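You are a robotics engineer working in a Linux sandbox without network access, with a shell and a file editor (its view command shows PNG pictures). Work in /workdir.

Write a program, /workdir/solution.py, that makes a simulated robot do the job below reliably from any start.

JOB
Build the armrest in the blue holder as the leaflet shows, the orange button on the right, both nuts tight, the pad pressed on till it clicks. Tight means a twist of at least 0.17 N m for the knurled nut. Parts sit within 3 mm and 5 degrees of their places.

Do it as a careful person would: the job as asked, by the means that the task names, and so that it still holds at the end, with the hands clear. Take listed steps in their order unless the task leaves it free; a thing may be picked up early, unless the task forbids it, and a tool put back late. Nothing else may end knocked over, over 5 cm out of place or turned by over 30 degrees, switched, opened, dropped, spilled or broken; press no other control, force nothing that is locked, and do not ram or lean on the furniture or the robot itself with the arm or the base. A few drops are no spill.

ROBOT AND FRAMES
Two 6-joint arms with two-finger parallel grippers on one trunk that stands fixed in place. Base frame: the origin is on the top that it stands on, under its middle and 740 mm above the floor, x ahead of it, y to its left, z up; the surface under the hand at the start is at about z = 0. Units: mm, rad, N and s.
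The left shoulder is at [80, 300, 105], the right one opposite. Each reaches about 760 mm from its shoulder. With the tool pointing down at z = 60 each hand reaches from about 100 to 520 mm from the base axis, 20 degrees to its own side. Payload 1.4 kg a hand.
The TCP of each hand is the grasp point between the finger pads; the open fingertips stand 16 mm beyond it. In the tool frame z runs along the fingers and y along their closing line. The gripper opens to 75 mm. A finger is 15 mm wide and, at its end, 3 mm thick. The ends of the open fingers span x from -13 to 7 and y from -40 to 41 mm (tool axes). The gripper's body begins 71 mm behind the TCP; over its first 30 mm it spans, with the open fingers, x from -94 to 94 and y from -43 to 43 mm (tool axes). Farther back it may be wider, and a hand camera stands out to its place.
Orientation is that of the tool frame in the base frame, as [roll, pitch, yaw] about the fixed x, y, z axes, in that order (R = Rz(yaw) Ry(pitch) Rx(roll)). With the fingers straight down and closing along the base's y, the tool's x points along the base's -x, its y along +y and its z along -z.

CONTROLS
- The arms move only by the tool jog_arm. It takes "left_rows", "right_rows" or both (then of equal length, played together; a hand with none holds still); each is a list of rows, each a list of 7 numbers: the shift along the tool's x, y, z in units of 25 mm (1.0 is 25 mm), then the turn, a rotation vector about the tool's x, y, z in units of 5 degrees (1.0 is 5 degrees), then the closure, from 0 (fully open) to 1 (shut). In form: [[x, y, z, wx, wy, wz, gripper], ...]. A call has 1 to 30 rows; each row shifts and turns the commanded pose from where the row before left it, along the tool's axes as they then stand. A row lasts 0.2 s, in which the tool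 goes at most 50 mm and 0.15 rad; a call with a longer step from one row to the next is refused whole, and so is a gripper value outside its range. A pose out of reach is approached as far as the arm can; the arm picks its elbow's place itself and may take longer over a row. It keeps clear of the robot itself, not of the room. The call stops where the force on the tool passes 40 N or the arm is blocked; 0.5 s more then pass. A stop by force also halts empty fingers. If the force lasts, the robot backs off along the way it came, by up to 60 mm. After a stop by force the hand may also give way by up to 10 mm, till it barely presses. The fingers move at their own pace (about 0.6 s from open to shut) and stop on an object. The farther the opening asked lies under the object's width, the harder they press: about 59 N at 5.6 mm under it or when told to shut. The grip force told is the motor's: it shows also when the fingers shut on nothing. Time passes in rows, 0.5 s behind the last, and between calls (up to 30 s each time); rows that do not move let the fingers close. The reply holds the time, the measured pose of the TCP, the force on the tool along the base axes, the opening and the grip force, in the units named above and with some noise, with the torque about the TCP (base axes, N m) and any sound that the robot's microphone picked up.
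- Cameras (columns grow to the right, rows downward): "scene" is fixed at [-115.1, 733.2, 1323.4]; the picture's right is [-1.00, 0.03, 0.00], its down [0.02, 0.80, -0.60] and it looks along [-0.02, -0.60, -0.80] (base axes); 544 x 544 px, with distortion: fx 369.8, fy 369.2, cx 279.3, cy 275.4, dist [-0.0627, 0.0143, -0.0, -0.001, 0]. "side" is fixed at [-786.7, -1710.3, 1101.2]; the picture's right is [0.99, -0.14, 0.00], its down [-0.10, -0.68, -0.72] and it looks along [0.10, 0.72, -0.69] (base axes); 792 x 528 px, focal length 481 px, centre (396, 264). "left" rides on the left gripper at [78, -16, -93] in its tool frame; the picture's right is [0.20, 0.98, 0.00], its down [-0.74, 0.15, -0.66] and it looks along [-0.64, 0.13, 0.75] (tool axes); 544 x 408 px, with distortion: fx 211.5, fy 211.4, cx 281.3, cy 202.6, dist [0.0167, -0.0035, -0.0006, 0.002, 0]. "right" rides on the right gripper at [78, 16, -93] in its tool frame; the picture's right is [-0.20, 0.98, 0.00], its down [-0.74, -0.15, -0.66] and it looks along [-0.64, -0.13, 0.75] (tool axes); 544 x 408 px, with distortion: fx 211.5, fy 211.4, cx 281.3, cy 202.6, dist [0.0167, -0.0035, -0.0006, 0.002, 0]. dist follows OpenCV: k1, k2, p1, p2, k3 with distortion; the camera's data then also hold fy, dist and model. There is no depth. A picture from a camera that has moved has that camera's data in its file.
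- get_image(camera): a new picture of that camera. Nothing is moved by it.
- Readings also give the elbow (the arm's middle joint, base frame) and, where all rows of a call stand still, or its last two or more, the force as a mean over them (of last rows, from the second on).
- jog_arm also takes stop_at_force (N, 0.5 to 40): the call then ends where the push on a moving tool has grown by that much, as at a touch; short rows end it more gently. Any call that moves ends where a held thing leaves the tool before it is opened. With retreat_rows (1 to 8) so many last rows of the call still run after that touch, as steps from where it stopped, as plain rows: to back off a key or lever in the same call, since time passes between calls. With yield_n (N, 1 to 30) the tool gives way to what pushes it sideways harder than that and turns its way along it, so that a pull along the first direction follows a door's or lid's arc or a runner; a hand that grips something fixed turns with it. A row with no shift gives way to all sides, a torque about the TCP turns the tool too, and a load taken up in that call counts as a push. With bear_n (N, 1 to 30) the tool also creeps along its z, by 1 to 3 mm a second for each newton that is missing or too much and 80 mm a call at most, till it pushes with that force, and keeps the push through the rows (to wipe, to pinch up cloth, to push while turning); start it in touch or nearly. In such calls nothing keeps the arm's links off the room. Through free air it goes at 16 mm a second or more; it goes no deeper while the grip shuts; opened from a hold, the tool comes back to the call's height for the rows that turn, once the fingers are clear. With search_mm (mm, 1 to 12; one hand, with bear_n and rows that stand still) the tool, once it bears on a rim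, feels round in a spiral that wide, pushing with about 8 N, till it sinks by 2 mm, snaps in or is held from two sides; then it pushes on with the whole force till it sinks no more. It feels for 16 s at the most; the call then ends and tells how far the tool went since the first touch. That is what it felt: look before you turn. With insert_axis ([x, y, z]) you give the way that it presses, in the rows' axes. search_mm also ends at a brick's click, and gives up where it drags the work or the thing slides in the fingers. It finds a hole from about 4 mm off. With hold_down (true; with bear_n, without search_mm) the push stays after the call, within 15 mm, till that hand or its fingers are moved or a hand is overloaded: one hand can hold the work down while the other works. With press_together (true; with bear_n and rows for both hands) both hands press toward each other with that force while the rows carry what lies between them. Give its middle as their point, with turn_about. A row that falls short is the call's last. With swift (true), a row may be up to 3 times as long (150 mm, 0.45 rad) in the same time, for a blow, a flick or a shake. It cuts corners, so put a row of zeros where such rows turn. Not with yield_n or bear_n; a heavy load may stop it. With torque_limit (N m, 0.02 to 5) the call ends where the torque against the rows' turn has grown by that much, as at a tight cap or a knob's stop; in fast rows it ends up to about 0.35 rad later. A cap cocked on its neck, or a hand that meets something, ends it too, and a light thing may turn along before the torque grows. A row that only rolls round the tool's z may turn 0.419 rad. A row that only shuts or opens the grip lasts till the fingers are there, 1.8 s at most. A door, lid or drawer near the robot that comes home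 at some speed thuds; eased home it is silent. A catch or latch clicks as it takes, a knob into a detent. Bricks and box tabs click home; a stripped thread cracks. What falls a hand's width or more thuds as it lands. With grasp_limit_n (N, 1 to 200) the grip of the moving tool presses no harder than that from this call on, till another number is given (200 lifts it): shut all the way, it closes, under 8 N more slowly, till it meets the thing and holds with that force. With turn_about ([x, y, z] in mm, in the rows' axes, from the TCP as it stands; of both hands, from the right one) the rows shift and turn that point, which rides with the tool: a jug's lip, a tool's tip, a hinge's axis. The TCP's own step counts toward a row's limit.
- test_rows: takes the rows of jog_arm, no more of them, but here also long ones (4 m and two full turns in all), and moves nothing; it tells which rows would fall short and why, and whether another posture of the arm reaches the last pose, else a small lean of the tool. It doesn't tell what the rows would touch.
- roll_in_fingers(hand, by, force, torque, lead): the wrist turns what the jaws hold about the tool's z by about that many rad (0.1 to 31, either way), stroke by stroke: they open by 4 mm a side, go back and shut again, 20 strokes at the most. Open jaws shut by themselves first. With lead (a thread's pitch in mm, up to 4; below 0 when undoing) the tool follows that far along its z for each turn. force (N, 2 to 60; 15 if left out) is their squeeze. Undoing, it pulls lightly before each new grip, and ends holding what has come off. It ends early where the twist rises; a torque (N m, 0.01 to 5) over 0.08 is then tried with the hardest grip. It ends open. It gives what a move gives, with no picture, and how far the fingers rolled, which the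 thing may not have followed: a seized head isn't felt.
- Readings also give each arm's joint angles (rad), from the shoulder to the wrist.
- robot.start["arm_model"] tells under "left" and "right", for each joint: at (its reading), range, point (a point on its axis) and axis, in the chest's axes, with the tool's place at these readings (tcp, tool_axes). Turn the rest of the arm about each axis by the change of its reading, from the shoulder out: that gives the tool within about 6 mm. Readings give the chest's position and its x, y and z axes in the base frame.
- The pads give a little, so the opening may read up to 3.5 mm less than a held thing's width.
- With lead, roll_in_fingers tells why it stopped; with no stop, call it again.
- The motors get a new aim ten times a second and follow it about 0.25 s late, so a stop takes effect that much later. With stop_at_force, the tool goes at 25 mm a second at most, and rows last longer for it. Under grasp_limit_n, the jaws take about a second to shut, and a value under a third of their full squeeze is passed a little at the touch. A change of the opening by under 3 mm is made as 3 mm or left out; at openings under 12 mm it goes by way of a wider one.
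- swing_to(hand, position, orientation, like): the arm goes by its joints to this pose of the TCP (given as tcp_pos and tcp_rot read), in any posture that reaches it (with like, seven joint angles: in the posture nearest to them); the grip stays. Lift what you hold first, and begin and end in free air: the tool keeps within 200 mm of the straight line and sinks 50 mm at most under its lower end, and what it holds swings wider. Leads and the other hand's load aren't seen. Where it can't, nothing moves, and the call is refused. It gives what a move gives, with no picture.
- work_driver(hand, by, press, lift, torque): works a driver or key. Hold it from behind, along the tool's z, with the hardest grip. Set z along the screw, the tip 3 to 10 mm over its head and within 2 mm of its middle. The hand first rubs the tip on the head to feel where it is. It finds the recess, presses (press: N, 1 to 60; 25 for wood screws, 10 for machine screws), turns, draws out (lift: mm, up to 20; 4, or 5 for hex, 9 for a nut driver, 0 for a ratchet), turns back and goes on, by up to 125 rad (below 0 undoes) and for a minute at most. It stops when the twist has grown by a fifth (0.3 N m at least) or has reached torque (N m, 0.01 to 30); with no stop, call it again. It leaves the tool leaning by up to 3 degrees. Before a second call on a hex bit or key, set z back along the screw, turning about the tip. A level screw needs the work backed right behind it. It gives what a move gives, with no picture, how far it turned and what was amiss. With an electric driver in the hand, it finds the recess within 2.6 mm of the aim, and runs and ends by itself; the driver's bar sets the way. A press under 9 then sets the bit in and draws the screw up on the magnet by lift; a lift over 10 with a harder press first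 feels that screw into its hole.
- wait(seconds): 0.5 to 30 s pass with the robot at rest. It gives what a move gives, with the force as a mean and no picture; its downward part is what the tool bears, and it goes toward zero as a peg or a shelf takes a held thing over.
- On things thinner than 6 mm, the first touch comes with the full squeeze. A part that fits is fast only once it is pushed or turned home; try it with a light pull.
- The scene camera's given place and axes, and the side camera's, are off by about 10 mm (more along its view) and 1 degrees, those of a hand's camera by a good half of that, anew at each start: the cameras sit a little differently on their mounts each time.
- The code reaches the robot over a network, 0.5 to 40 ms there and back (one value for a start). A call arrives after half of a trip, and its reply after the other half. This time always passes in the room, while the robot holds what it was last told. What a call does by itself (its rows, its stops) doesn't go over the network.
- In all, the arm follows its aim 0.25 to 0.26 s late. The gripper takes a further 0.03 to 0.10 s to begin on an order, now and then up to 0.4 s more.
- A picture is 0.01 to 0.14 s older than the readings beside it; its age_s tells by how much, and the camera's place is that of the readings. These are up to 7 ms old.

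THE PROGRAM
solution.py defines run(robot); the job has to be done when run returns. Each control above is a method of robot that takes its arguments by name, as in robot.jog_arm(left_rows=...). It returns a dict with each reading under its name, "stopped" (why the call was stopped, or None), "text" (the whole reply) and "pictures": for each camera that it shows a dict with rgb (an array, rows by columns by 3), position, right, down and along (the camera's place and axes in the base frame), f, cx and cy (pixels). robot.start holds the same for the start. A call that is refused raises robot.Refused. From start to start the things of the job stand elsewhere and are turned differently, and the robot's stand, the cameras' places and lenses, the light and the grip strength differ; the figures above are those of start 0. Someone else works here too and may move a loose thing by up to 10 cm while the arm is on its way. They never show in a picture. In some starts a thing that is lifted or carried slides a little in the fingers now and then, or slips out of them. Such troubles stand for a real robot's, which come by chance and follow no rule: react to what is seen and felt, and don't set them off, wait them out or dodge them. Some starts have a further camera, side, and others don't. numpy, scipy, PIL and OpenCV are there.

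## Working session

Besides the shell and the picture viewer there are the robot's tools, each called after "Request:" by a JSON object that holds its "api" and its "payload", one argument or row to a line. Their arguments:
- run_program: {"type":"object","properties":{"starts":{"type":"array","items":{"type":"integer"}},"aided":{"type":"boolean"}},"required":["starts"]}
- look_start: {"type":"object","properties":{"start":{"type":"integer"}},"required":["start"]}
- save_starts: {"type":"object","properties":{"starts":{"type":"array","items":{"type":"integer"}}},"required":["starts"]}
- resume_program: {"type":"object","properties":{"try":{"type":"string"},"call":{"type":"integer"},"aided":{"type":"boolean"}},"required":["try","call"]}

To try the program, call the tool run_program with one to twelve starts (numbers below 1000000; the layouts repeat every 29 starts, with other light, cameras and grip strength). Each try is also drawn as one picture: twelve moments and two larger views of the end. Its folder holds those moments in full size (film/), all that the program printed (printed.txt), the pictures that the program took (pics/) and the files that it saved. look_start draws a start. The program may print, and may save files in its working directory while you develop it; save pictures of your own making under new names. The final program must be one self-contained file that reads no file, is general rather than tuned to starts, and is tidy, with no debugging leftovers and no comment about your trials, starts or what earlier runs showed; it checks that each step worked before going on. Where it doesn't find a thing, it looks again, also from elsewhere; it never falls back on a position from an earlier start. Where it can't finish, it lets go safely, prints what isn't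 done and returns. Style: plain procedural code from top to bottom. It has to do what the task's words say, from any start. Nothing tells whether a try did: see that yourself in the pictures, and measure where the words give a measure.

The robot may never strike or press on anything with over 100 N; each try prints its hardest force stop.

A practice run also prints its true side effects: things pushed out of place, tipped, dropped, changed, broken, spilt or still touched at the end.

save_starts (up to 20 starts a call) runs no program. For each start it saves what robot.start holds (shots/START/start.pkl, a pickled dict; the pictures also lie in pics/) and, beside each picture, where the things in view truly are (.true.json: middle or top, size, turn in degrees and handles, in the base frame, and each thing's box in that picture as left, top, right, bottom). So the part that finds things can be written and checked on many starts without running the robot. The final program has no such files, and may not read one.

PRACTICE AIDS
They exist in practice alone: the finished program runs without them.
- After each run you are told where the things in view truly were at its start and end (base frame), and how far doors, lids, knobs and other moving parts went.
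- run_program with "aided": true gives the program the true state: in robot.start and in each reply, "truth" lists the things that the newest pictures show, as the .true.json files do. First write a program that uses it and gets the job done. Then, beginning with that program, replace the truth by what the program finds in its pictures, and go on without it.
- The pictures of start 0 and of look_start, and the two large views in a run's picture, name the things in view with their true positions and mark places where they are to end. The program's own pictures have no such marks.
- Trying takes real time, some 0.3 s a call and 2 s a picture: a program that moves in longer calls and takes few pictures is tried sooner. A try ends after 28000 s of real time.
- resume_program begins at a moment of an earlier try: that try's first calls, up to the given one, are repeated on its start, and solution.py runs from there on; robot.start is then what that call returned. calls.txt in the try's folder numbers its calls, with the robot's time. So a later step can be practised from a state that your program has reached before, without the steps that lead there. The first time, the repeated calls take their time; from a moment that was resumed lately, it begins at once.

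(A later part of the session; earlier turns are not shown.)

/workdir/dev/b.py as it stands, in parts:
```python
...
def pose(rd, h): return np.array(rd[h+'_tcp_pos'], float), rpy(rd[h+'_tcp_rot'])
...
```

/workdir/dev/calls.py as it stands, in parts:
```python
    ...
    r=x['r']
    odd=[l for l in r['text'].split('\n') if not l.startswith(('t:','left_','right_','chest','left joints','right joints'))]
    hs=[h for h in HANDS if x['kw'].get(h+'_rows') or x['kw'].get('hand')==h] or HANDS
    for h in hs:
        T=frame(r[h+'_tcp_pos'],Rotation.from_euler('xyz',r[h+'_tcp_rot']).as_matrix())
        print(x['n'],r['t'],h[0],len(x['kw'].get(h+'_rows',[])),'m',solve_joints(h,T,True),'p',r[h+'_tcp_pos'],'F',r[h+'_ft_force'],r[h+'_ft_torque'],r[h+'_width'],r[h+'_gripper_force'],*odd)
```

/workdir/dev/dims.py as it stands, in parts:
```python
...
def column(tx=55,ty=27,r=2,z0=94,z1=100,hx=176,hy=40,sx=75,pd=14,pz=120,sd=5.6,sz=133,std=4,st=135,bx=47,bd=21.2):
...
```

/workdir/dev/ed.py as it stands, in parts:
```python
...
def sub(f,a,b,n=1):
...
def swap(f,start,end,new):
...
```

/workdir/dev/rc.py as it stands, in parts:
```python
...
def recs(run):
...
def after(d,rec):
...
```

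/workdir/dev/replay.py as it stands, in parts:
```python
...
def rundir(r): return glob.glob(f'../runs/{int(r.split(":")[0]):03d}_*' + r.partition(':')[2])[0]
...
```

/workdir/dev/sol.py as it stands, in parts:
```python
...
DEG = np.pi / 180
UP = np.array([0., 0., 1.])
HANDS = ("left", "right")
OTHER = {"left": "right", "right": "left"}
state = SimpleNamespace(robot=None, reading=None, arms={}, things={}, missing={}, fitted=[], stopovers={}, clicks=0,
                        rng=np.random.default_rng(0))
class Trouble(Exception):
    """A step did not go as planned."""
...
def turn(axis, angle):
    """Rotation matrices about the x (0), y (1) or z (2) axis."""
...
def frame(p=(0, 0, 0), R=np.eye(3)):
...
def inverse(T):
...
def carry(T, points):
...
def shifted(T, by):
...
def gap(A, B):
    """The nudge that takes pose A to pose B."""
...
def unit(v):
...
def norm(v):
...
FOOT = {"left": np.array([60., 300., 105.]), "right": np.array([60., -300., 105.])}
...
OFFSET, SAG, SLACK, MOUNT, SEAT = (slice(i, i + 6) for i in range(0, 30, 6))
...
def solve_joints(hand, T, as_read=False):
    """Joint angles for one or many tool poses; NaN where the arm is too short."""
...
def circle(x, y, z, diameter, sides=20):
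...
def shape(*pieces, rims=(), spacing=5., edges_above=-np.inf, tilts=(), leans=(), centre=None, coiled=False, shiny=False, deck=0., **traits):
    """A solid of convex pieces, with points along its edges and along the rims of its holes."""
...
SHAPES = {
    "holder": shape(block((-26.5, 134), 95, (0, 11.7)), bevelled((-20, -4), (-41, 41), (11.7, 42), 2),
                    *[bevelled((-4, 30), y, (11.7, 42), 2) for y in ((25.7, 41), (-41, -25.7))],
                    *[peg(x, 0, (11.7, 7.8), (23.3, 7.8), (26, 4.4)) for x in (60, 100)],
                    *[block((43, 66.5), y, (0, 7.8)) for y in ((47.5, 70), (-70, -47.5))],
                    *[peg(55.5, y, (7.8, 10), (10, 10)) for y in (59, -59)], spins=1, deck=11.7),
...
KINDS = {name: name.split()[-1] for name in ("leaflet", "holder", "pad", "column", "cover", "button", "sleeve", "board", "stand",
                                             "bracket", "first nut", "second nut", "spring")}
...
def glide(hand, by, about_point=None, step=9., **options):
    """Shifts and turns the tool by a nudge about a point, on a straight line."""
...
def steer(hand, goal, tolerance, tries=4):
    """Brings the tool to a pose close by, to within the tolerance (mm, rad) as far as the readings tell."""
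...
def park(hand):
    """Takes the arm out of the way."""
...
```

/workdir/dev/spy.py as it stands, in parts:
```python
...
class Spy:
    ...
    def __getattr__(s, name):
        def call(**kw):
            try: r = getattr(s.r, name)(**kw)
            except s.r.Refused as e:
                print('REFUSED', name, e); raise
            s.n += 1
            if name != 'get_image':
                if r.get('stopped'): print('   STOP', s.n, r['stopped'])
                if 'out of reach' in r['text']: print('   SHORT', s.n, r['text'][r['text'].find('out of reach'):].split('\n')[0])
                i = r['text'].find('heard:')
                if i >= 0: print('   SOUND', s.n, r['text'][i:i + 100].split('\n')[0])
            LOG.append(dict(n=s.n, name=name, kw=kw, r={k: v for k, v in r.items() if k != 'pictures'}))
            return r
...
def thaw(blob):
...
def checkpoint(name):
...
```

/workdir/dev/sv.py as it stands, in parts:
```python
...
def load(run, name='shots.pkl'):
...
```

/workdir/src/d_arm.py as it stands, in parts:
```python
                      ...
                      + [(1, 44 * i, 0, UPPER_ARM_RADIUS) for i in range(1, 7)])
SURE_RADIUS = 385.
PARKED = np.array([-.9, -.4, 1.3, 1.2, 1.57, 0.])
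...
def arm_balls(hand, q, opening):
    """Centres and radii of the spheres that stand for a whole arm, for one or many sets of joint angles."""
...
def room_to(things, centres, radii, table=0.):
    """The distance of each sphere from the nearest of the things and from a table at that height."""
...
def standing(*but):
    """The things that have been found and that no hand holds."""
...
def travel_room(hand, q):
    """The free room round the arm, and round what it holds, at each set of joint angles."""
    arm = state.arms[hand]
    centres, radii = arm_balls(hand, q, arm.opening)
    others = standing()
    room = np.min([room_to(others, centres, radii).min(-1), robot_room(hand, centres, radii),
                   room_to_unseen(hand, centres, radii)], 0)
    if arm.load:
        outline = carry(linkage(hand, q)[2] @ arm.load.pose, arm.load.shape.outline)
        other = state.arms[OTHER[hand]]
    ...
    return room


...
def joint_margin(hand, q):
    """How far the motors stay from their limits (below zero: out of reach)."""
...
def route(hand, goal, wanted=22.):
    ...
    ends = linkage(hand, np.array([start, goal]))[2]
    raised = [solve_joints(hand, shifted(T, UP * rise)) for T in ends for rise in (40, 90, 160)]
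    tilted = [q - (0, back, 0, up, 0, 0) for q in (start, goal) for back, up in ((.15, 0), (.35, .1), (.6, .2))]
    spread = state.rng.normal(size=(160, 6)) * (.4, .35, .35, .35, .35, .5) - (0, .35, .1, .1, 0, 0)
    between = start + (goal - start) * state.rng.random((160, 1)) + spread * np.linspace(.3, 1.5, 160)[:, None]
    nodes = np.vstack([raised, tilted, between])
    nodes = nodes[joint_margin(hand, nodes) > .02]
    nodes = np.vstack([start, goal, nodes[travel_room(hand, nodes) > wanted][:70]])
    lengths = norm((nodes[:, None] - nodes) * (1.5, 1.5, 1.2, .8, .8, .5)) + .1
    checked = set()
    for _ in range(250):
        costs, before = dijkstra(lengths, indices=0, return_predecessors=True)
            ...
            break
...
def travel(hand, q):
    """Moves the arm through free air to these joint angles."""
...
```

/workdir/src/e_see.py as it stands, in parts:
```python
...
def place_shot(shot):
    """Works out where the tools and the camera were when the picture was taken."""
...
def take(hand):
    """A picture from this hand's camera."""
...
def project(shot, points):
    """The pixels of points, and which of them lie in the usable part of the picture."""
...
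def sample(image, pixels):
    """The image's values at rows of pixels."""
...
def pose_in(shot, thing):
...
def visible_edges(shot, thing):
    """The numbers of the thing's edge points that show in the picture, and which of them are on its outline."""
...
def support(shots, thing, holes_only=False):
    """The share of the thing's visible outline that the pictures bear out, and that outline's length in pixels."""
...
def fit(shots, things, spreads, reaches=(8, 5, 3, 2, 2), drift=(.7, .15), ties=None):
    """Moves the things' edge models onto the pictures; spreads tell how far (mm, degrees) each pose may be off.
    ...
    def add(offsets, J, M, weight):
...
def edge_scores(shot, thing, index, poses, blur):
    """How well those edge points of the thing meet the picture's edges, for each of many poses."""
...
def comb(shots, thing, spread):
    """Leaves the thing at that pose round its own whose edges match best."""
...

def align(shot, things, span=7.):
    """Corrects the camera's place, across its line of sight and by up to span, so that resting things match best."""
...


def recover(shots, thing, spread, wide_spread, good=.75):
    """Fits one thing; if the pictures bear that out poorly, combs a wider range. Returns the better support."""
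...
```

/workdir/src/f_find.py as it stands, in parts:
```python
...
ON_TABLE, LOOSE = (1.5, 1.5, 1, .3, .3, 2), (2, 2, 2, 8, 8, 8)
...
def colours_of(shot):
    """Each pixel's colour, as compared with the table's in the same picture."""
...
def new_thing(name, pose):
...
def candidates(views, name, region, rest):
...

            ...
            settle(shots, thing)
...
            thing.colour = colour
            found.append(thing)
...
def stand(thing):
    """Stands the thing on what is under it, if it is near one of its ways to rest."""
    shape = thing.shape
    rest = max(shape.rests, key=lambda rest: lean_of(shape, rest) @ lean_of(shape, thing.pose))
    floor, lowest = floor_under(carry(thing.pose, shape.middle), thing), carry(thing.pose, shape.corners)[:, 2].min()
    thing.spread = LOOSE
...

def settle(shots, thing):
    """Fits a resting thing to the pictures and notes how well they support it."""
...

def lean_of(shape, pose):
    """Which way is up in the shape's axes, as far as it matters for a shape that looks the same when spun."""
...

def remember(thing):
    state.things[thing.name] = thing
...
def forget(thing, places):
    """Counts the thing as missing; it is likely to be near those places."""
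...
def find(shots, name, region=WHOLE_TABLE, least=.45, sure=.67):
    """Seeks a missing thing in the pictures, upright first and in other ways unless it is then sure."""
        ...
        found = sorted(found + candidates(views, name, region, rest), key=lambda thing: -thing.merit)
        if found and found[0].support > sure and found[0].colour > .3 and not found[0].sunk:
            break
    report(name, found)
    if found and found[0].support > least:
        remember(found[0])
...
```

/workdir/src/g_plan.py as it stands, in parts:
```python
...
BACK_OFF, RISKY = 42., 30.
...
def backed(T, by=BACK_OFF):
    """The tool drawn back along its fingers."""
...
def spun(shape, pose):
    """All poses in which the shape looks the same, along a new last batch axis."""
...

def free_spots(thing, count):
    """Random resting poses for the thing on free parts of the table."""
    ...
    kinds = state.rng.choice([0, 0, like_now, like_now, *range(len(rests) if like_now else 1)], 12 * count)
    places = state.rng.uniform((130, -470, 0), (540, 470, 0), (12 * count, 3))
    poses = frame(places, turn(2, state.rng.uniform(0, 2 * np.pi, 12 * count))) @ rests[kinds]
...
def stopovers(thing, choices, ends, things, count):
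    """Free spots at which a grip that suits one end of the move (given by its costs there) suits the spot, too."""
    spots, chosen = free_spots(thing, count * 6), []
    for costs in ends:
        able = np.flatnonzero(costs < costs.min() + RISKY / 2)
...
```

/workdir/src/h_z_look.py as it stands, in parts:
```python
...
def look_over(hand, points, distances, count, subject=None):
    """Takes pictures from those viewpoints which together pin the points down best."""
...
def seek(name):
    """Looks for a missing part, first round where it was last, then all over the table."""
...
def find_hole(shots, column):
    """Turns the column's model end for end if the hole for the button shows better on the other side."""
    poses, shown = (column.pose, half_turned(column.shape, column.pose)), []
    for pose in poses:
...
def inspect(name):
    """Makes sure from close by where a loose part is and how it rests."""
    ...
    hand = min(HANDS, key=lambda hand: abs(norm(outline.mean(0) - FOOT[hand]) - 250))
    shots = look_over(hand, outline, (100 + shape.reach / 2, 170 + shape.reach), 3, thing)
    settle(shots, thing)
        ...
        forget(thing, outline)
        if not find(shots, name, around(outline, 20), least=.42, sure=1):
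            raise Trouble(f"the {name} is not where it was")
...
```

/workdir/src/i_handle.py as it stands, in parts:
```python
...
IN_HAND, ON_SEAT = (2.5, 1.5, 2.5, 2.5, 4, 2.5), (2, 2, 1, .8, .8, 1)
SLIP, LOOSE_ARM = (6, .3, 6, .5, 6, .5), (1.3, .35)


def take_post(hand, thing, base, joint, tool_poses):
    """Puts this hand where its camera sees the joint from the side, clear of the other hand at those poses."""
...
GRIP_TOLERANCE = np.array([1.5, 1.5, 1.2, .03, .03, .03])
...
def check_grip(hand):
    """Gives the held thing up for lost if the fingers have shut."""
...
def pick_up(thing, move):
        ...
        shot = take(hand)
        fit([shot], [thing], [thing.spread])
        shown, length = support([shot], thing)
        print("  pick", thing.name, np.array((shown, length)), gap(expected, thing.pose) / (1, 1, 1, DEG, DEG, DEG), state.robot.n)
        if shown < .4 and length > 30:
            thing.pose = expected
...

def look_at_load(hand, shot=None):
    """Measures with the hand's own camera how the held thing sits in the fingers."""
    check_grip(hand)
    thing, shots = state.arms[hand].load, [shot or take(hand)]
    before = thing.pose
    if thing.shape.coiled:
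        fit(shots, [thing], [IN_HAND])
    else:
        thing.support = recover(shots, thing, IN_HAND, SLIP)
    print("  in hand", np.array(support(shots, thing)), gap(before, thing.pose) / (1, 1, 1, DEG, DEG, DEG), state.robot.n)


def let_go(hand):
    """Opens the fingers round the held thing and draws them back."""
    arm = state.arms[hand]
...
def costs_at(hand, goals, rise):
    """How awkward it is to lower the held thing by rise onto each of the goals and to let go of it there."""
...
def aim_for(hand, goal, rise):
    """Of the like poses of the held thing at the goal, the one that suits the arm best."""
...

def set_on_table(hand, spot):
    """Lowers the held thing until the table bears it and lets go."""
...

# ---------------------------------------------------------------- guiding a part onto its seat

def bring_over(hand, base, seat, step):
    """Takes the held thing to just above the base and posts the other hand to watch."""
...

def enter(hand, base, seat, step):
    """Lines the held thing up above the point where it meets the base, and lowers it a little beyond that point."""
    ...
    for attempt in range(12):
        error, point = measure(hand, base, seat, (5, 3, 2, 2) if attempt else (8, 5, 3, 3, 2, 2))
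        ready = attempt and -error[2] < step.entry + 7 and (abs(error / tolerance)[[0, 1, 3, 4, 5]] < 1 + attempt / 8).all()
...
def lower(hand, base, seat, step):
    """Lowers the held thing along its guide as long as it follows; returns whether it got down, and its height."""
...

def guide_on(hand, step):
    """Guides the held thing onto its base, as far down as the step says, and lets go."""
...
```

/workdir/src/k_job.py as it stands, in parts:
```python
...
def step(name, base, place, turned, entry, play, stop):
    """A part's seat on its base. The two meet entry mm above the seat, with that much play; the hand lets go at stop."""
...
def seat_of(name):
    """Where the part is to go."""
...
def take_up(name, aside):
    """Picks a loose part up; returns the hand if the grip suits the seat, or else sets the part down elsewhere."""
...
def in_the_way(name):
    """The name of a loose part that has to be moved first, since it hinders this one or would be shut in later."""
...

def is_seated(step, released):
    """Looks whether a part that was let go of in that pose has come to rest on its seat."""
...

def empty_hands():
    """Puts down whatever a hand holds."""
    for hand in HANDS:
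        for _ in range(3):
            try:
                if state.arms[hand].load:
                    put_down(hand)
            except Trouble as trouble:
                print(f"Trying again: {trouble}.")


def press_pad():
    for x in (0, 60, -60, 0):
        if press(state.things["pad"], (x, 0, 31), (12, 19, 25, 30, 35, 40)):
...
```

View /workdir/view/a.png

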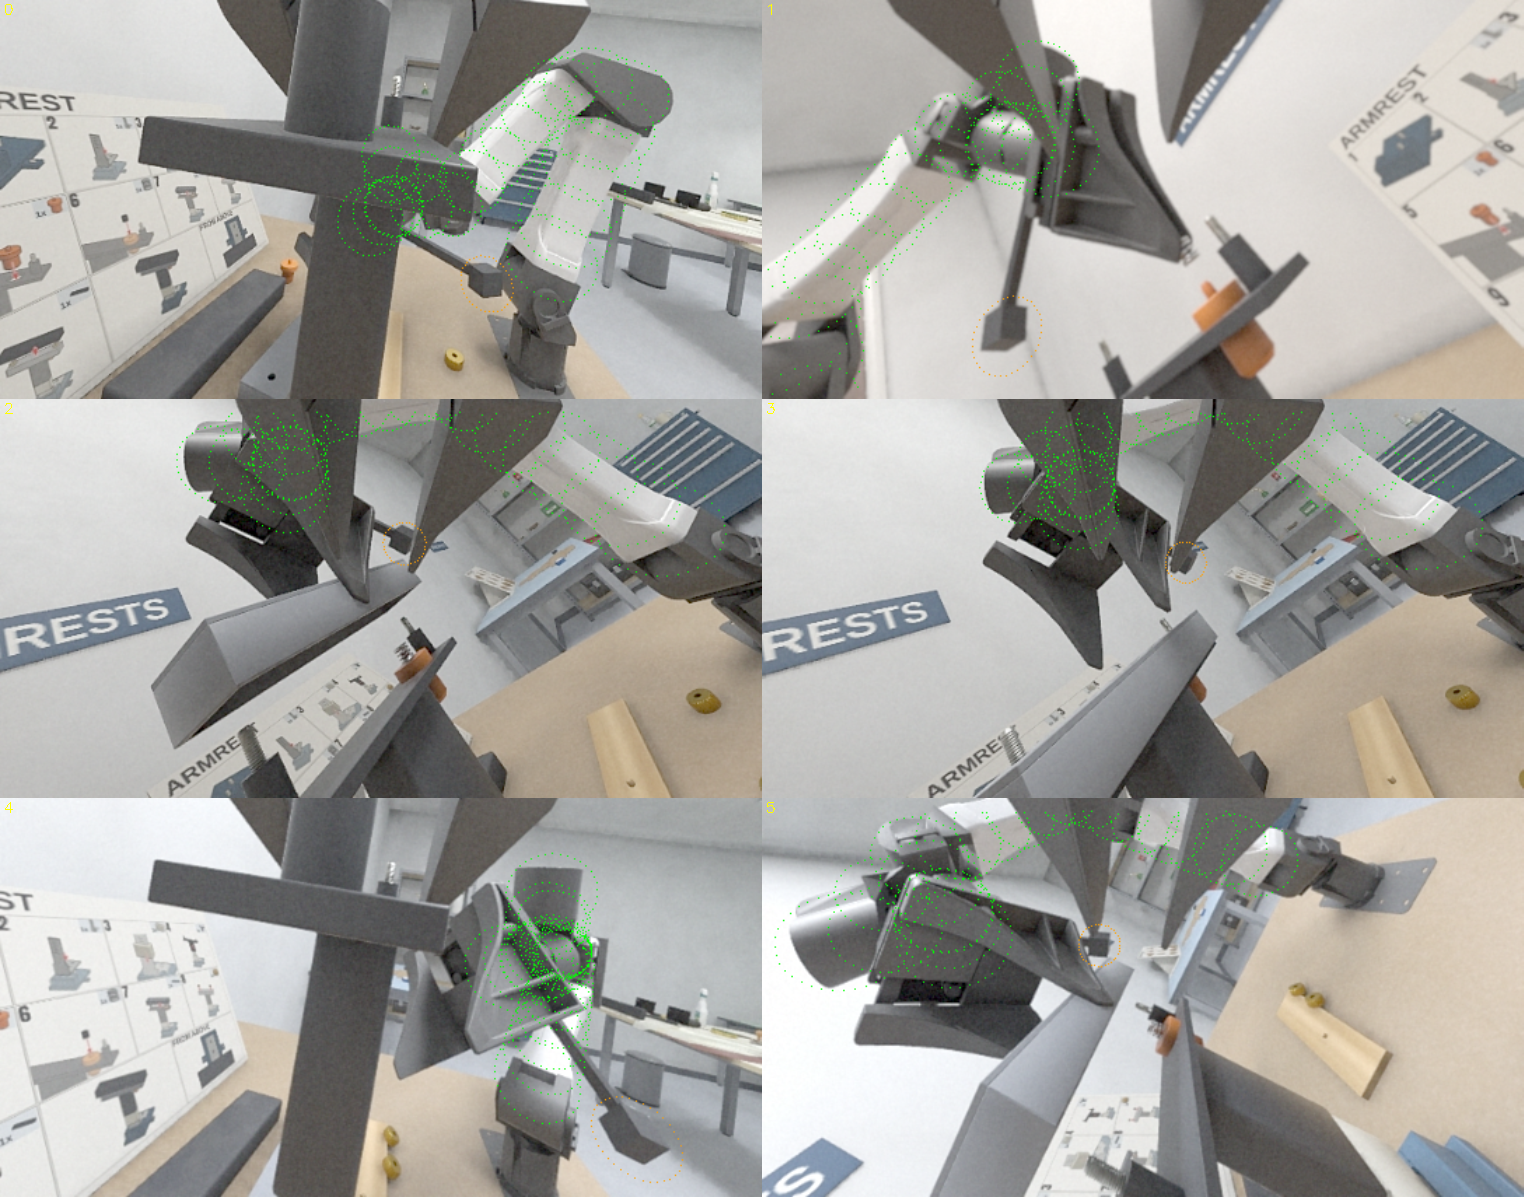

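```bash
cd /workdir; cat > /tmp/e.py <<'EOF'
import sys; sys.path.insert(0,'/workdir/dev')
from ed import *
swap('f_find.py','def settle(','def lean_of','''def adjust(shots, thing):
    """Fits a resting thing, and the cameras' places, to the pictures and notes how well they support it."""
    stand(thing)
    close = [shot for shot in shots if norm(carry(thing.pose, thing.shape.middle) - shot.pose[:3, 3]) < 220]
    for shot in close:
        align(shot, thing)
    fit(shots, [thing], [np.multiply(thing.spread, (2, 2, 1.5, 1, 1, 2))], reaches=(4, 3, 2, 2),
        drift=(.5 + 1.5 * len(close) / max(len(shots), 1), .1))
    thing.support = support(shots, thing)[0]


def settle(shots, thing):
    """Adjusts the thing and puts the cameras back where they were."""
    drifts = [(stance, stance.drift) for shot in shots for stance in shot.stances.values()]
    adjust(shots, thing)
    for stance, drift in drifts:
        stance.drift = drift
    for shot in shots:
        place_shot(shot)


''')
sub('f_find.py','''            thing.sunk = room_to(standing(), carry(thing.pose, inner), 0., -np.inf).min() < -2
            thing.merit = thing.support * colour * (1 if rest[2, 2] == 1 else .85) * (.5 if thing.sunk else 1)
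''','''            sunk = room_to(standing(), carry(thing.pose, inner), 0., -np.inf).min() < -2
            thing.merit = thing.support * colour * (1 if rest[2, 2] == 1 else .85) * (.3 if sunk else 1)
''')
sub('f_find.py','found[0].colour > .3 and not found[0].sunk:','found[0].merit > .35 * sure:')
sub('f_find.py','if found and found[0].support > least:','if found and found[0].support > least and found[0].merit > .32 * least:')
swap('e_see.py','def align(','def recover','''def align(shot, thing, span=7.):
    """Corrects the camera's place, across its line of sight and by up to span, so that a resting thing matches best."""
    sight = unit(carry(thing.pose, thing.shape.middle) - shot.pose[:3, 3])
    across = unit(np.cross(sight, shot.pose[:3, 1]))
    steps = np.stack(np.meshgrid(*[np.linspace(-span, span, 21)] * 2), -1).reshape(-1, 2)
    shifts, index = steps @ np.array([across, np.cross(sight, across)]), visible_edges(shot, thing)[0]
    score = edge_scores(shot, thing, index[::len(index) // 300 + 1], shifted(thing.pose, shifts), 1.4).clip(0) + 200
    stance = shot.stances[shot.hand]
    stance.drift = stance.drift - np.r_[shifts[(score / (2 + (norm(steps) / span) ** 2)).argmax()], 0, 0, 0]
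    place_shot(shot)


''')
swap('e_see.py','def recover',None,'''def recover(shots, thing, spread, wide_spread, guesses, good):
    """Fits one thing; while the pictures bear that out poorly, combs round other guesses. Keeps the best support."""
    fit(shots, [thing], [spread])
    best = support(shots, thing)[0], thing.pose
    for guess, enough in zip(guesses, [good] * 2 + [good - .15] * len(guesses)):
        if best[0] < enough:
            thing.pose = guess
            comb(shots, thing, wide_spread)
            fit(shots, [thing], [spread], reaches=(4, 3, 2, 2))
            shown, length = support(shots, thing)
            best = max(best, (shown * length / (length + 8) - .02, thing.pose), key=lambda pair: pair[0])
    thing.support, thing.pose = best
''')
sub('h_z_look.py','(100 + shape.reach / 2, 170 + shape.reach), 3, thing)','(125 + shape.reach / 2, 180 + shape.reach), 3, thing)')
sub('h_z_look.py','least=.42, sure=1)','least=.52, sure=1)')
sub('h_z_look.py','''    poses, shown = (column.pose''','''    adjust(shots, column)
    poses, shown = (column.pose''')
sub('d_arm.py','''    room = np.min([room_to(others, centres, radii).min(-1), robot''','''    room = np.min([room_to(others, centres, radii, LOW_THINGS).min(-1), robot''')
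sub('d_arm.py','SURE_RADIUS = 385.','SURE_RADIUS, LOW_THINGS = 385., 16.')
sub('d_arm.py','''    raised = [solve_joints(hand, shifted(T, UP * rise)) for T in ends for rise in (40, 90, 160)]
''','''    raised = [solve_joints(hand, shifted(T, UP * rise - back * T[:3, 2])) for T in ends
              for rise, back in ((40, 0), (90, 0), (160, 0), (0, 50), (50, 50), (120, 50))]
    near = np.repeat([start, goal], 20, 0) + state.rng.normal(size=(40, 6)) * (.12, .15, .15, .2, .25, .3) - (0, .1, .1, 0, 0, 0)
''')
sub('d_arm.py','np.vstack([raised, tilted, between])','np.vstack([raised, tilted, near, between])')
sub('d_arm.py','> wanted][:70]','> wanted][:90]')
sub('d_arm.py','range(250):','range(400):')
# spots
swap('g_plan.py','def free_spots','    places = ','''def free_spots(thing, count, kinds):
    """Random poses for the thing on free parts of the table, in the ways to rest that have these numbers."""
    rests, kinds = np.array(thing.shape.rests), state.rng.choice(kinds, 12 * count)
''')
sub('g_plan.py','''    spots, chosen = free_spots(thing, count * 6), []
''','''    like_now = rest_like(thing.shape, thing.pose)
    spots, chosen = free_spots(thing, count * 6, [0, like_now, *range(len(thing.shape.rests) if like_now else 1)]), []
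''')
sub('f_find.py','''    rest = max(shape.rests, key=lambda rest: lean_of(shape, rest) @ lean_of(shape, thing.pose))
''','''    rest = shape.rests[rest_like(shape, thing.pose)]
''')
sub('f_find.py','def remember(','''def rest_like(shape, pose):
    """The number of that way to rest which is nearest to the pose."""
    return np.argmax([lean_of(shape, rest) @ lean_of(shape, pose) for rest in shape.rests])


def remember(''')
# handling
swap('i_handle.py','def look_at_load','def let_go','''def look_at_load(hand, shot=None):
    """Measures with the hand's own camera how the held thing sits in the fingers; returns how far it has slid."""
    check_grip(hand)
    arm = state.arms[hand]
    thing, before = arm.load, arm.load.pose
    swings = np.array((0, 0, 14, -14, 28, -28, 42, -42, 56, -56, 70, -70, 84, -84)) * DEG
    guesses = frame(BETWEEN_PADS, turn(1, swings)) @ frame(-BETWEEN_PADS) @ before
    recover([shot or take(hand)], thing, IN_HAND, SLIP, [] if thing.shape.coiled else guesses, .72)
    arm.burden = thing.shape.mass * np.r_[carry(thing.pose, thing.shape.centre), 1]
    print("  in hand", round(thing.support, 2), gap(before, thing.pose) / (1, 1, 1, DEG, DEG, DEG), state.robot.n)
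    return norm(carry(thing.pose, thing.shape.corners) - carry(before, thing.shape.corners)).max()


''')
sub('i_handle.py','SLIP, LOOSE_ARM = (6, .3, 6, .5, 6, .5), (1.3, .35)','SLIP, LOOSE_ARM = (6, .3, 6, .5, 6, .5), (1.3, .35)\nBETWEEN_PADS = np.array([0., 0., 5.])')
sub('i_handle.py','''        fit([shot], [thing], [thing.spread])
        shown, length = support([shot], thing)
''','''        recover([shot], thing, thing.spread, (3, 3, 1.5, .3, .3, 1), [thing.pose], .55)
        shown, length = support([shot], thing)
''')
sub('i_handle.py','if shown < .4 and length > 30:','if shown < (.4 if thing.shape.coiled else .48) and length > 30:')
swap('i_handle.py','def set_on_table','# ---------------------------------------------------------------- guiding','''def hover(hand, goal, rise, more=(0,)):
    """Carries the held thing to rise above the goal, or more if it can; returns the like of the goal that it is over."""
    thing = state.arms[hand].load
    for _ in range(4):
        goal = aim_for(hand, goal, rise)
        q = solve_joints(hand, shifted(goal, UP * np.add(rise, more)[:, None]) @ inverse(thing.pose))
        travel(hand, q[joint_margin(hand, q) > .02][0])
        if look_at_load(hand) < 8:
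            return goal
    raise Trouble(f"the {thing.name} keeps sliding in the fingers")


def set_on_table(hand, spot):
    """Lowers the held thing until the table bears it and lets go."""
    arm = state.arms[hand]
    park(OTHER[hand])
    thing, spot = arm.load, hover(hand, spot, 25)
    steer(hand, shifted(spot, UP * 5) @ inverse(thing.pose), GRIP_TOLERANCE * 1.5)
    glide(hand, gap(arm.pose, shifted(spot, UP * -3) @ inverse(thing.pose)), step=4, free=False)
    print("  on table", gap(arm.pose @ thing.pose, spot))
    let_go(hand)
    thing.pose, thing.spread = shifted(spot, (thing.pose - spot)[:3, 3] * (1, 1, 0)), ON_TABLE


def lift_clear(hand):
    """Lifts the held thing off whatever it is on."""
    arm, rises = state.arms[hand], np.arange(0., 140, 5)
    look_at_load(hand)
    tools = shifted(arm.pose, UP * rises[:, None])
    room = room_to(standing(), carry(tools @ arm.load.pose, arm.load.shape.outline), 0.).min(-1)
    room[joint_margin(hand, solve_joints(hand, tools)) < .03] = -np.inf
    if room[0] < 8 and np.isfinite(room.max()):
        glide(hand, np.r_[UP * rises[room.clip(None, 8).argmax()], 0, 0, 0], free=False)


def put_down(hand):
    """Sets the held thing on a free part of the table; if the grip allows no better, aslant, to settle by itself."""
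    thing = state.arms[hand].load
    lift_clear(hand)
    for slant in (0, 20, 40, 70):
        spots = free_spots(thing, 200, range(len(thing.shape.rests)))
        axes = turn(2, state.rng.uniform(0, 2 * np.pi, len(spots)))
        spots = frame(spots[:, :3, 3], axes @ turn(0, slant * DEG) @ axes.transpose(0, 2, 1) @ spots[:, :3, :3])
        spots = shifted(spots, -UP * carry(spots, thing.shape.corners)[..., 2:].min(1))
        costs = costs_at(hand, spun(thing.shape, spots), 25).min(-1) - 4 * spots[:, 2, 2]
        if costs.min() < RISKY / 2:
            set_on_table(hand, spots[costs.argmin()])
            return slant and forget(thing, [thing.pose[:3, 3]])
    raise Trouble(f"there is no place to put the {thing.name} down")


''')
swap('i_handle.py','def bring_over','def enter','''def bring_over(hand, base, step):
    """Takes the held thing to just above the base and posts the other hand to watch; returns the seat on the base."""
    arm = state.arms[hand]
    low = hover(hand, shifted(base.pose @ step.seat, UP * step.stop), step.entry + 7 - step.stop, (25, 15, 5, 0))
    seat, tool = shifted(low, -UP * step.stop), low @ inverse(arm.load.pose)
    height = (arm.pose @ arm.load.pose - seat)[2, 3]
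    steer(hand, shifted(tool, UP * (min(step.entry + 12, height) - step.stop)), GRIP_TOLERANCE * 3)
    take_post(OTHER[hand], arm.load, base, seat[:3, 3] + UP * step.entry, [arm.pose, tool, backed(tool)])
    return inverse(base.pose) @ seat


def measure(hand, base, seat, first=False):
    """Looks with both cameras; returns the nudge that would seat the held thing, and where that thing is."""
    check_grip(hand)
    thing, shots = state.arms[hand].load, [take(hand), take(OTHER[hand])]
    if support(shots[:1], thing)[0] < max(thing.support - .12, .55) and not thing.shape.coiled:
        look_at_load(hand, shots[0])
    for shot in shots:
        if support([shot], base)[0] < .6:
            align(shot, base)
    fit(shots, [thing, base], [np.multiply(IN_HAND, .5), ON_SEAT], (8, 5, 3, 3, 2, 2) if first else (5, 3, 2, 2), LOOSE_ARM)
    now = pose_in(shots[0], thing)
    error = gap(now, base.pose @ seat)
    print("  guide", thing.name, (error / (1, 1, 1, DEG, DEG, DEG)).round(1), [[float(round(support([s], t)[0], 2)) for s in shots] for t in (thing, base)], state.robot.n)
    if norm(error[:2]) > 20 or norm(error[3:5]) > 14 * DEG:
        raise Trouble(f"the {thing.name} has slid in the fingers")
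    return error, now[:3, 3]


''')
sub('i_handle.py','measure(hand, base, seat, (5, 3, 2, 2) if attempt else (8, 5, 3, 3, 2, 2))','measure(hand, base, seat, first=not attempt)')
swap('i_handle.py','def guide_on',None,'''def slide_on(hand, base, seat, step):
    """Lines the held thing up and lowers it as far as the step says, backing up where it meets the rim."""
    for _ in range(3):
        enter(hand, base, seat, step)
        down, height = lower(hand, base, seat, step)
        if down:
            return
        glide(hand, np.r_[UP * (step.entry + 4 - height), 0, 0, 0], free=False)
    raise Trouble(f"the {step.name} does not go onto the {step.base}")


def guide_on(hand, step):
    """Guides the held thing onto its base and lets go; after a failure the other hand watches from elsewhere."""
    base = state.things[step.base]
    for tries_left in (2, 1, 0):
        seat = bring_over(hand, base, step)
        try:
            slide_on(hand, base, seat, step)
            return let_go(hand)
        except Trouble as trouble:
            if not (tries_left and state.arms[hand].load):
                raise
            print(f"Trying again: {trouble}.")
            lift_clear(hand)
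            park(OTHER[hand])
''')
swap('k_job.py','def is_seated','def empty_hands','''def pin_is_covered(shots):
    """Whether the button's pin looks much paler than its head, as it does with the spring round it."""
    button, redness = state.things["button"], []
    for points in (circle(0, 0, 34.5, 3), circle(0, 0, 27, 25)):
        views = [(shot, *project(shot, carry(button.pose, points))) for shot in shots]
        redness.append(np.median(np.concatenate([sample(colours_of(shot), pixels[None])[0, seen, 1] for shot, pixels, seen in views])))
    print("  pin", redness)
    return redness[0] < .6 * redness[1]


def is_seated(step, released):
    """Looks whether a part that was let go of in that pose has come to rest on its seat."""
    base, seats = state.things[step.base], spun(SHAPES[KINDS[step.name]], seat_of(step.name))
    seat = inverse(base.pose) @ seats[(seats[:, :3, 0] @ released[:3, 0]).argmax()]
    thing = new_thing(step.name, base.pose @ seat)
    remember(thing)
    for hand in (None, *sorted(HANDS, key=lambda hand: norm(base.pose[:3, 3] - FOOT[hand]))):
        thing.pose = base.pose @ seat
        shots = look_over(hand, carry(thing.pose, thing.shape.outline), (120, 220), 3, thing) if hand else [take(h) for h in HANDS]
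        for shot in shots:
            if support([shot], base)[0] < .6:
                align(shot, base)
        fit(shots, [thing, base], [(2, 2, 4, 1, 1, 1), ON_SEAT], drift=LOOSE_ARM)
        off, (shown, length) = gap(base.pose @ step.seat, thing.pose)[:3], support(shots, thing)
        print("  seated", step.name, off, np.array((shown, length)))
        if length > 3 * thing.shape.reach and norm(off) < 3 and (pin_is_covered(shots) if thing.shape.coiled else shown > .52):
            return True
    forget(thing, [thing.pose[:3, 3]])
    return False


def fit_part(step):
    """Puts a part on its seat; after a mishap it is put down or sought, and taken anew."""
    for _ in range(14):
        hand = None
        for name in list(state.missing):
            seek(name)
        try:
            inspect(step.name)
            obstacle = in_the_way(step.name)
            if obstacle:
                inspect(obstacle)
            hand = take_up(obstacle or step.name, aside=bool(obstacle))
            if hand:
                thing = state.arms[hand].load
                checkpoint(step.name + "_held")
                guide_on(hand, step)
        except Trouble as trouble:
            print(f"Trying again: {trouble}.")
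            empty_hands()
        if hand and norm((thing.pose - seat_of(step.name))[:2, 3]) < 25 and is_seated(step, thing.pose):
            return state.fitted.append(step.name)
    raise Trouble(f"the {step.name} could not be fitted")


''')
swap('k_job.py','def empty_hands','def press_pad','''def empty_hands():
    """Puts down whatever a hand holds."""
    for hand in HANDS * 4:
        try:
            if state.arms[hand].load:
                put_down(hand)
        except Trouble as trouble:
            print(f"Trying again: {trouble}.")
    if any(arm.load for arm in state.arms.values()):
        raise Trouble("a part cannot be put down")


''')
sub('dev/spy.py','''                i = r['text'].find('heard:')''','''                for l in r['text'].split('\\n'):
                    if 'leant' in l: print('   SOUND', s.n, l)
                i = r['text'].find('heard:')''')
EOF
python /tmp/e.py; python dev/build.py; cd dev;  export OPENBLAS_NUM_THREADS=1; cat > /tmp/t.py <<'EOF'
exec(open('rc.py').read().split("if __name__=='__main__':\n    ims")[0])
for run,ns in (('31:116',(314,326)),('31:117',(471,483)),('31:122',(373,388)),('31:127',(498,531))):
    d,F=recs(run)
    for n in ns:
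        shots,things=after(d,[f for f in F if f['n']<=n][-1]); pin_is_covered(shots)
for run,ns,ck in (('31:117',(561,567,740,804,806,808,810,831,843),'cover'),('31:122',(277,279,503,507),'column'),('31:116',(407,),'button'),('31:127',(994,),'cover')):
    d=rundir(run); thaw(open(d+f'/ck_{ck}.pkl','rb').read()); L=[x for x in pickle.load(open(d+'/log.pkl','rb'))[0] if x['name']!='get_image']
    A=[state.things[k] for k in state.fitted]; out=[]
    for p,x in zip(L,L[1:]):
        if x['name']!='jog_arm' or not min(ns)-10<x['n']<max(ns)+10: continue
        h=[h for h in HANDS if h+'_rows' in x['kw']][0]; T=frame(p['r'][h+'_tcp_pos'],Rotation.from_euler('xyz',p['r'][h+'_tcp_rot']).as_matrix()); Q=[solve_joints(h,T,True)]
        for r in x['kw'][h+'_rows']: T=T@frame(np.array(r[:3])*25,Rotation.from_rotvec(np.array(r[3:6])*5*DEG).as_matrix()); Q.append(solve_joints(h,T,True))
        c,r=arm_balls(h,np.array(Q)+state.arms[h].errors[OFFSET],40); m=np.nanmin(room_to(A,c[:,-18:],r[-18:],-1e3))
        if x['n'] in ns or m<5: out.append(f"{x['n']}{'*'*(x['n'] in ns)}:{m:.0f}")
    print(run,*out)
EOF
python /tmp/t.py
```

```text
Traceback (most recent call last):
  File "/tmp/t.py", line 1, in <module>
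    exec(open('rc.py').read().split("if __name__=='__main__':\n    ims")[0])
    ~~~~^^^^^^^^^^^^^^^^^^^^^^^^^^^^^^^^^^^^^^^^^^^^^^^^^^^^^^^^^^^^^^^^^^^^
  File "<string>", line 2, in <module>
  File "<string>", line 4, in <module>
ModuleNotFoundError: No module named 'mont'
```

```bash
cd /workdir; ls; wc -l src/*.py; ls dev; ls runs | tail -20; cat /tmp/t.py
```

```text
dev
pics
runs
shots
solution.py
src
start0
view
   167 src/a_geo.py
    85 src/b_shapes.py
    67 src/c_parts.py
   295 src/d_arm.py
   347 src/e_see.py
   224 src/f_find.py
   128 src/g_plan.py
    55 src/h_steer.py
   164 src/h_z_look.py
   279 src/i_handle.py
    74 src/j_nuts.py
   194 src/k_job.py
  2079 total
b.py
base0.py
body.py
build.py
cal.py
cal2.py
cal3.py
cal4.py
calls.py
cam.py
carve.pkl
carve.py
carve2.py
d2.py
diag.py
dims.pkl
dims.py
ed.py
feas.py
fit_006_start0.pkl
fit_006_start29.pkl
fitdims.py
fitfinger.py
fitk.py
ft.py
fv.py
k0.py
kin.py
lay.py
lib.py
mon.sh
mont.py
odd.py
raw.py
rc.py
replay.py
sfm.py
sfm_006_start0.pkl
sfm_006_start29.pkl
show.py
showclose.py
sol.py
sol2.py
spy.py
sv.py
t.py
t2.py
t3.py
t4.py
truth.py
x_close.py
x_fine.py
x_job.py
x_nut.py
x_nut2.py
x_nut3.py
x_pad.py
x_phys.py
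x_survey.py
zoom.py
029_start60
029_start61
029_start63
029_start64
029_start65
029_start66
029_start67
029_start68
029_start69
029_start70
029_start72
030_start116
030_start120
030_start129
031_start116
031_start117
031_start120
031_start122
031_start127
031_start129
exec(open('rc.py').read().split("if __name__=='__main__':\n    ims")[0])
for run,ns in (('31:116',(314,326)),('31:117',(471,483)),('31:122',(373,388)),('31:127',(498,531))):
    d,F=recs(run)
    for n in ns:
        shots,things=after(d,[f for f in F if f['n']<=n][-1]); pin_is_covered(shots)
for run,ns,ck in (('31:117',(561,567,740,804,806,808,810,831,843),'cover'),('31:122',(277,279,503,507),'column'),('31:116',(407,),'button'),('31:127',(994,),'cover')):
    d=rundir(run); thaw(open(d+f'/ck_{ck}.pkl','rb').read()); L=[x for x in pickle.load(open(d+'/log.pkl','rb'))[0] if x['name']!='get_image']
    A=[state.things[k] for k in state.fitted]; out=[]
    for p,x in zip(L,L[1:]):
        if x['name']!='jog_arm' or not min(ns)-10<x['n']<max(ns)+10: continue
        h=[h for h in HANDS if h+'_rows' in x['kw']][0]; T=frame(p['r'][h+'_tcp_pos'],Rotation.from_euler('xyz',p['r'][h+'_tcp_rot']).as_matrix()); Q=[solve_joints(h,T,True)]
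        for r in x['kw'][h+'_rows']: T=T@frame(np.array(r[:3])*25,Rotation.from_rotvec(np.array(r[3:6])*5*DEG).as_matrix()); Q.append(solve_joints(h,T,True))
        c,r=arm_balls(h,np.array(Q)+state.arms[h].errors[OFFSET],40); m=np.nanmin(room_to(A,c[:,-18:],r[-18:],-1e3))
        if x['n'] in ns or m<5: out.append(f"{x['n']}{'*'*(x['n'] in ns)}:{m:.0f}")
    print(run,*out)
```

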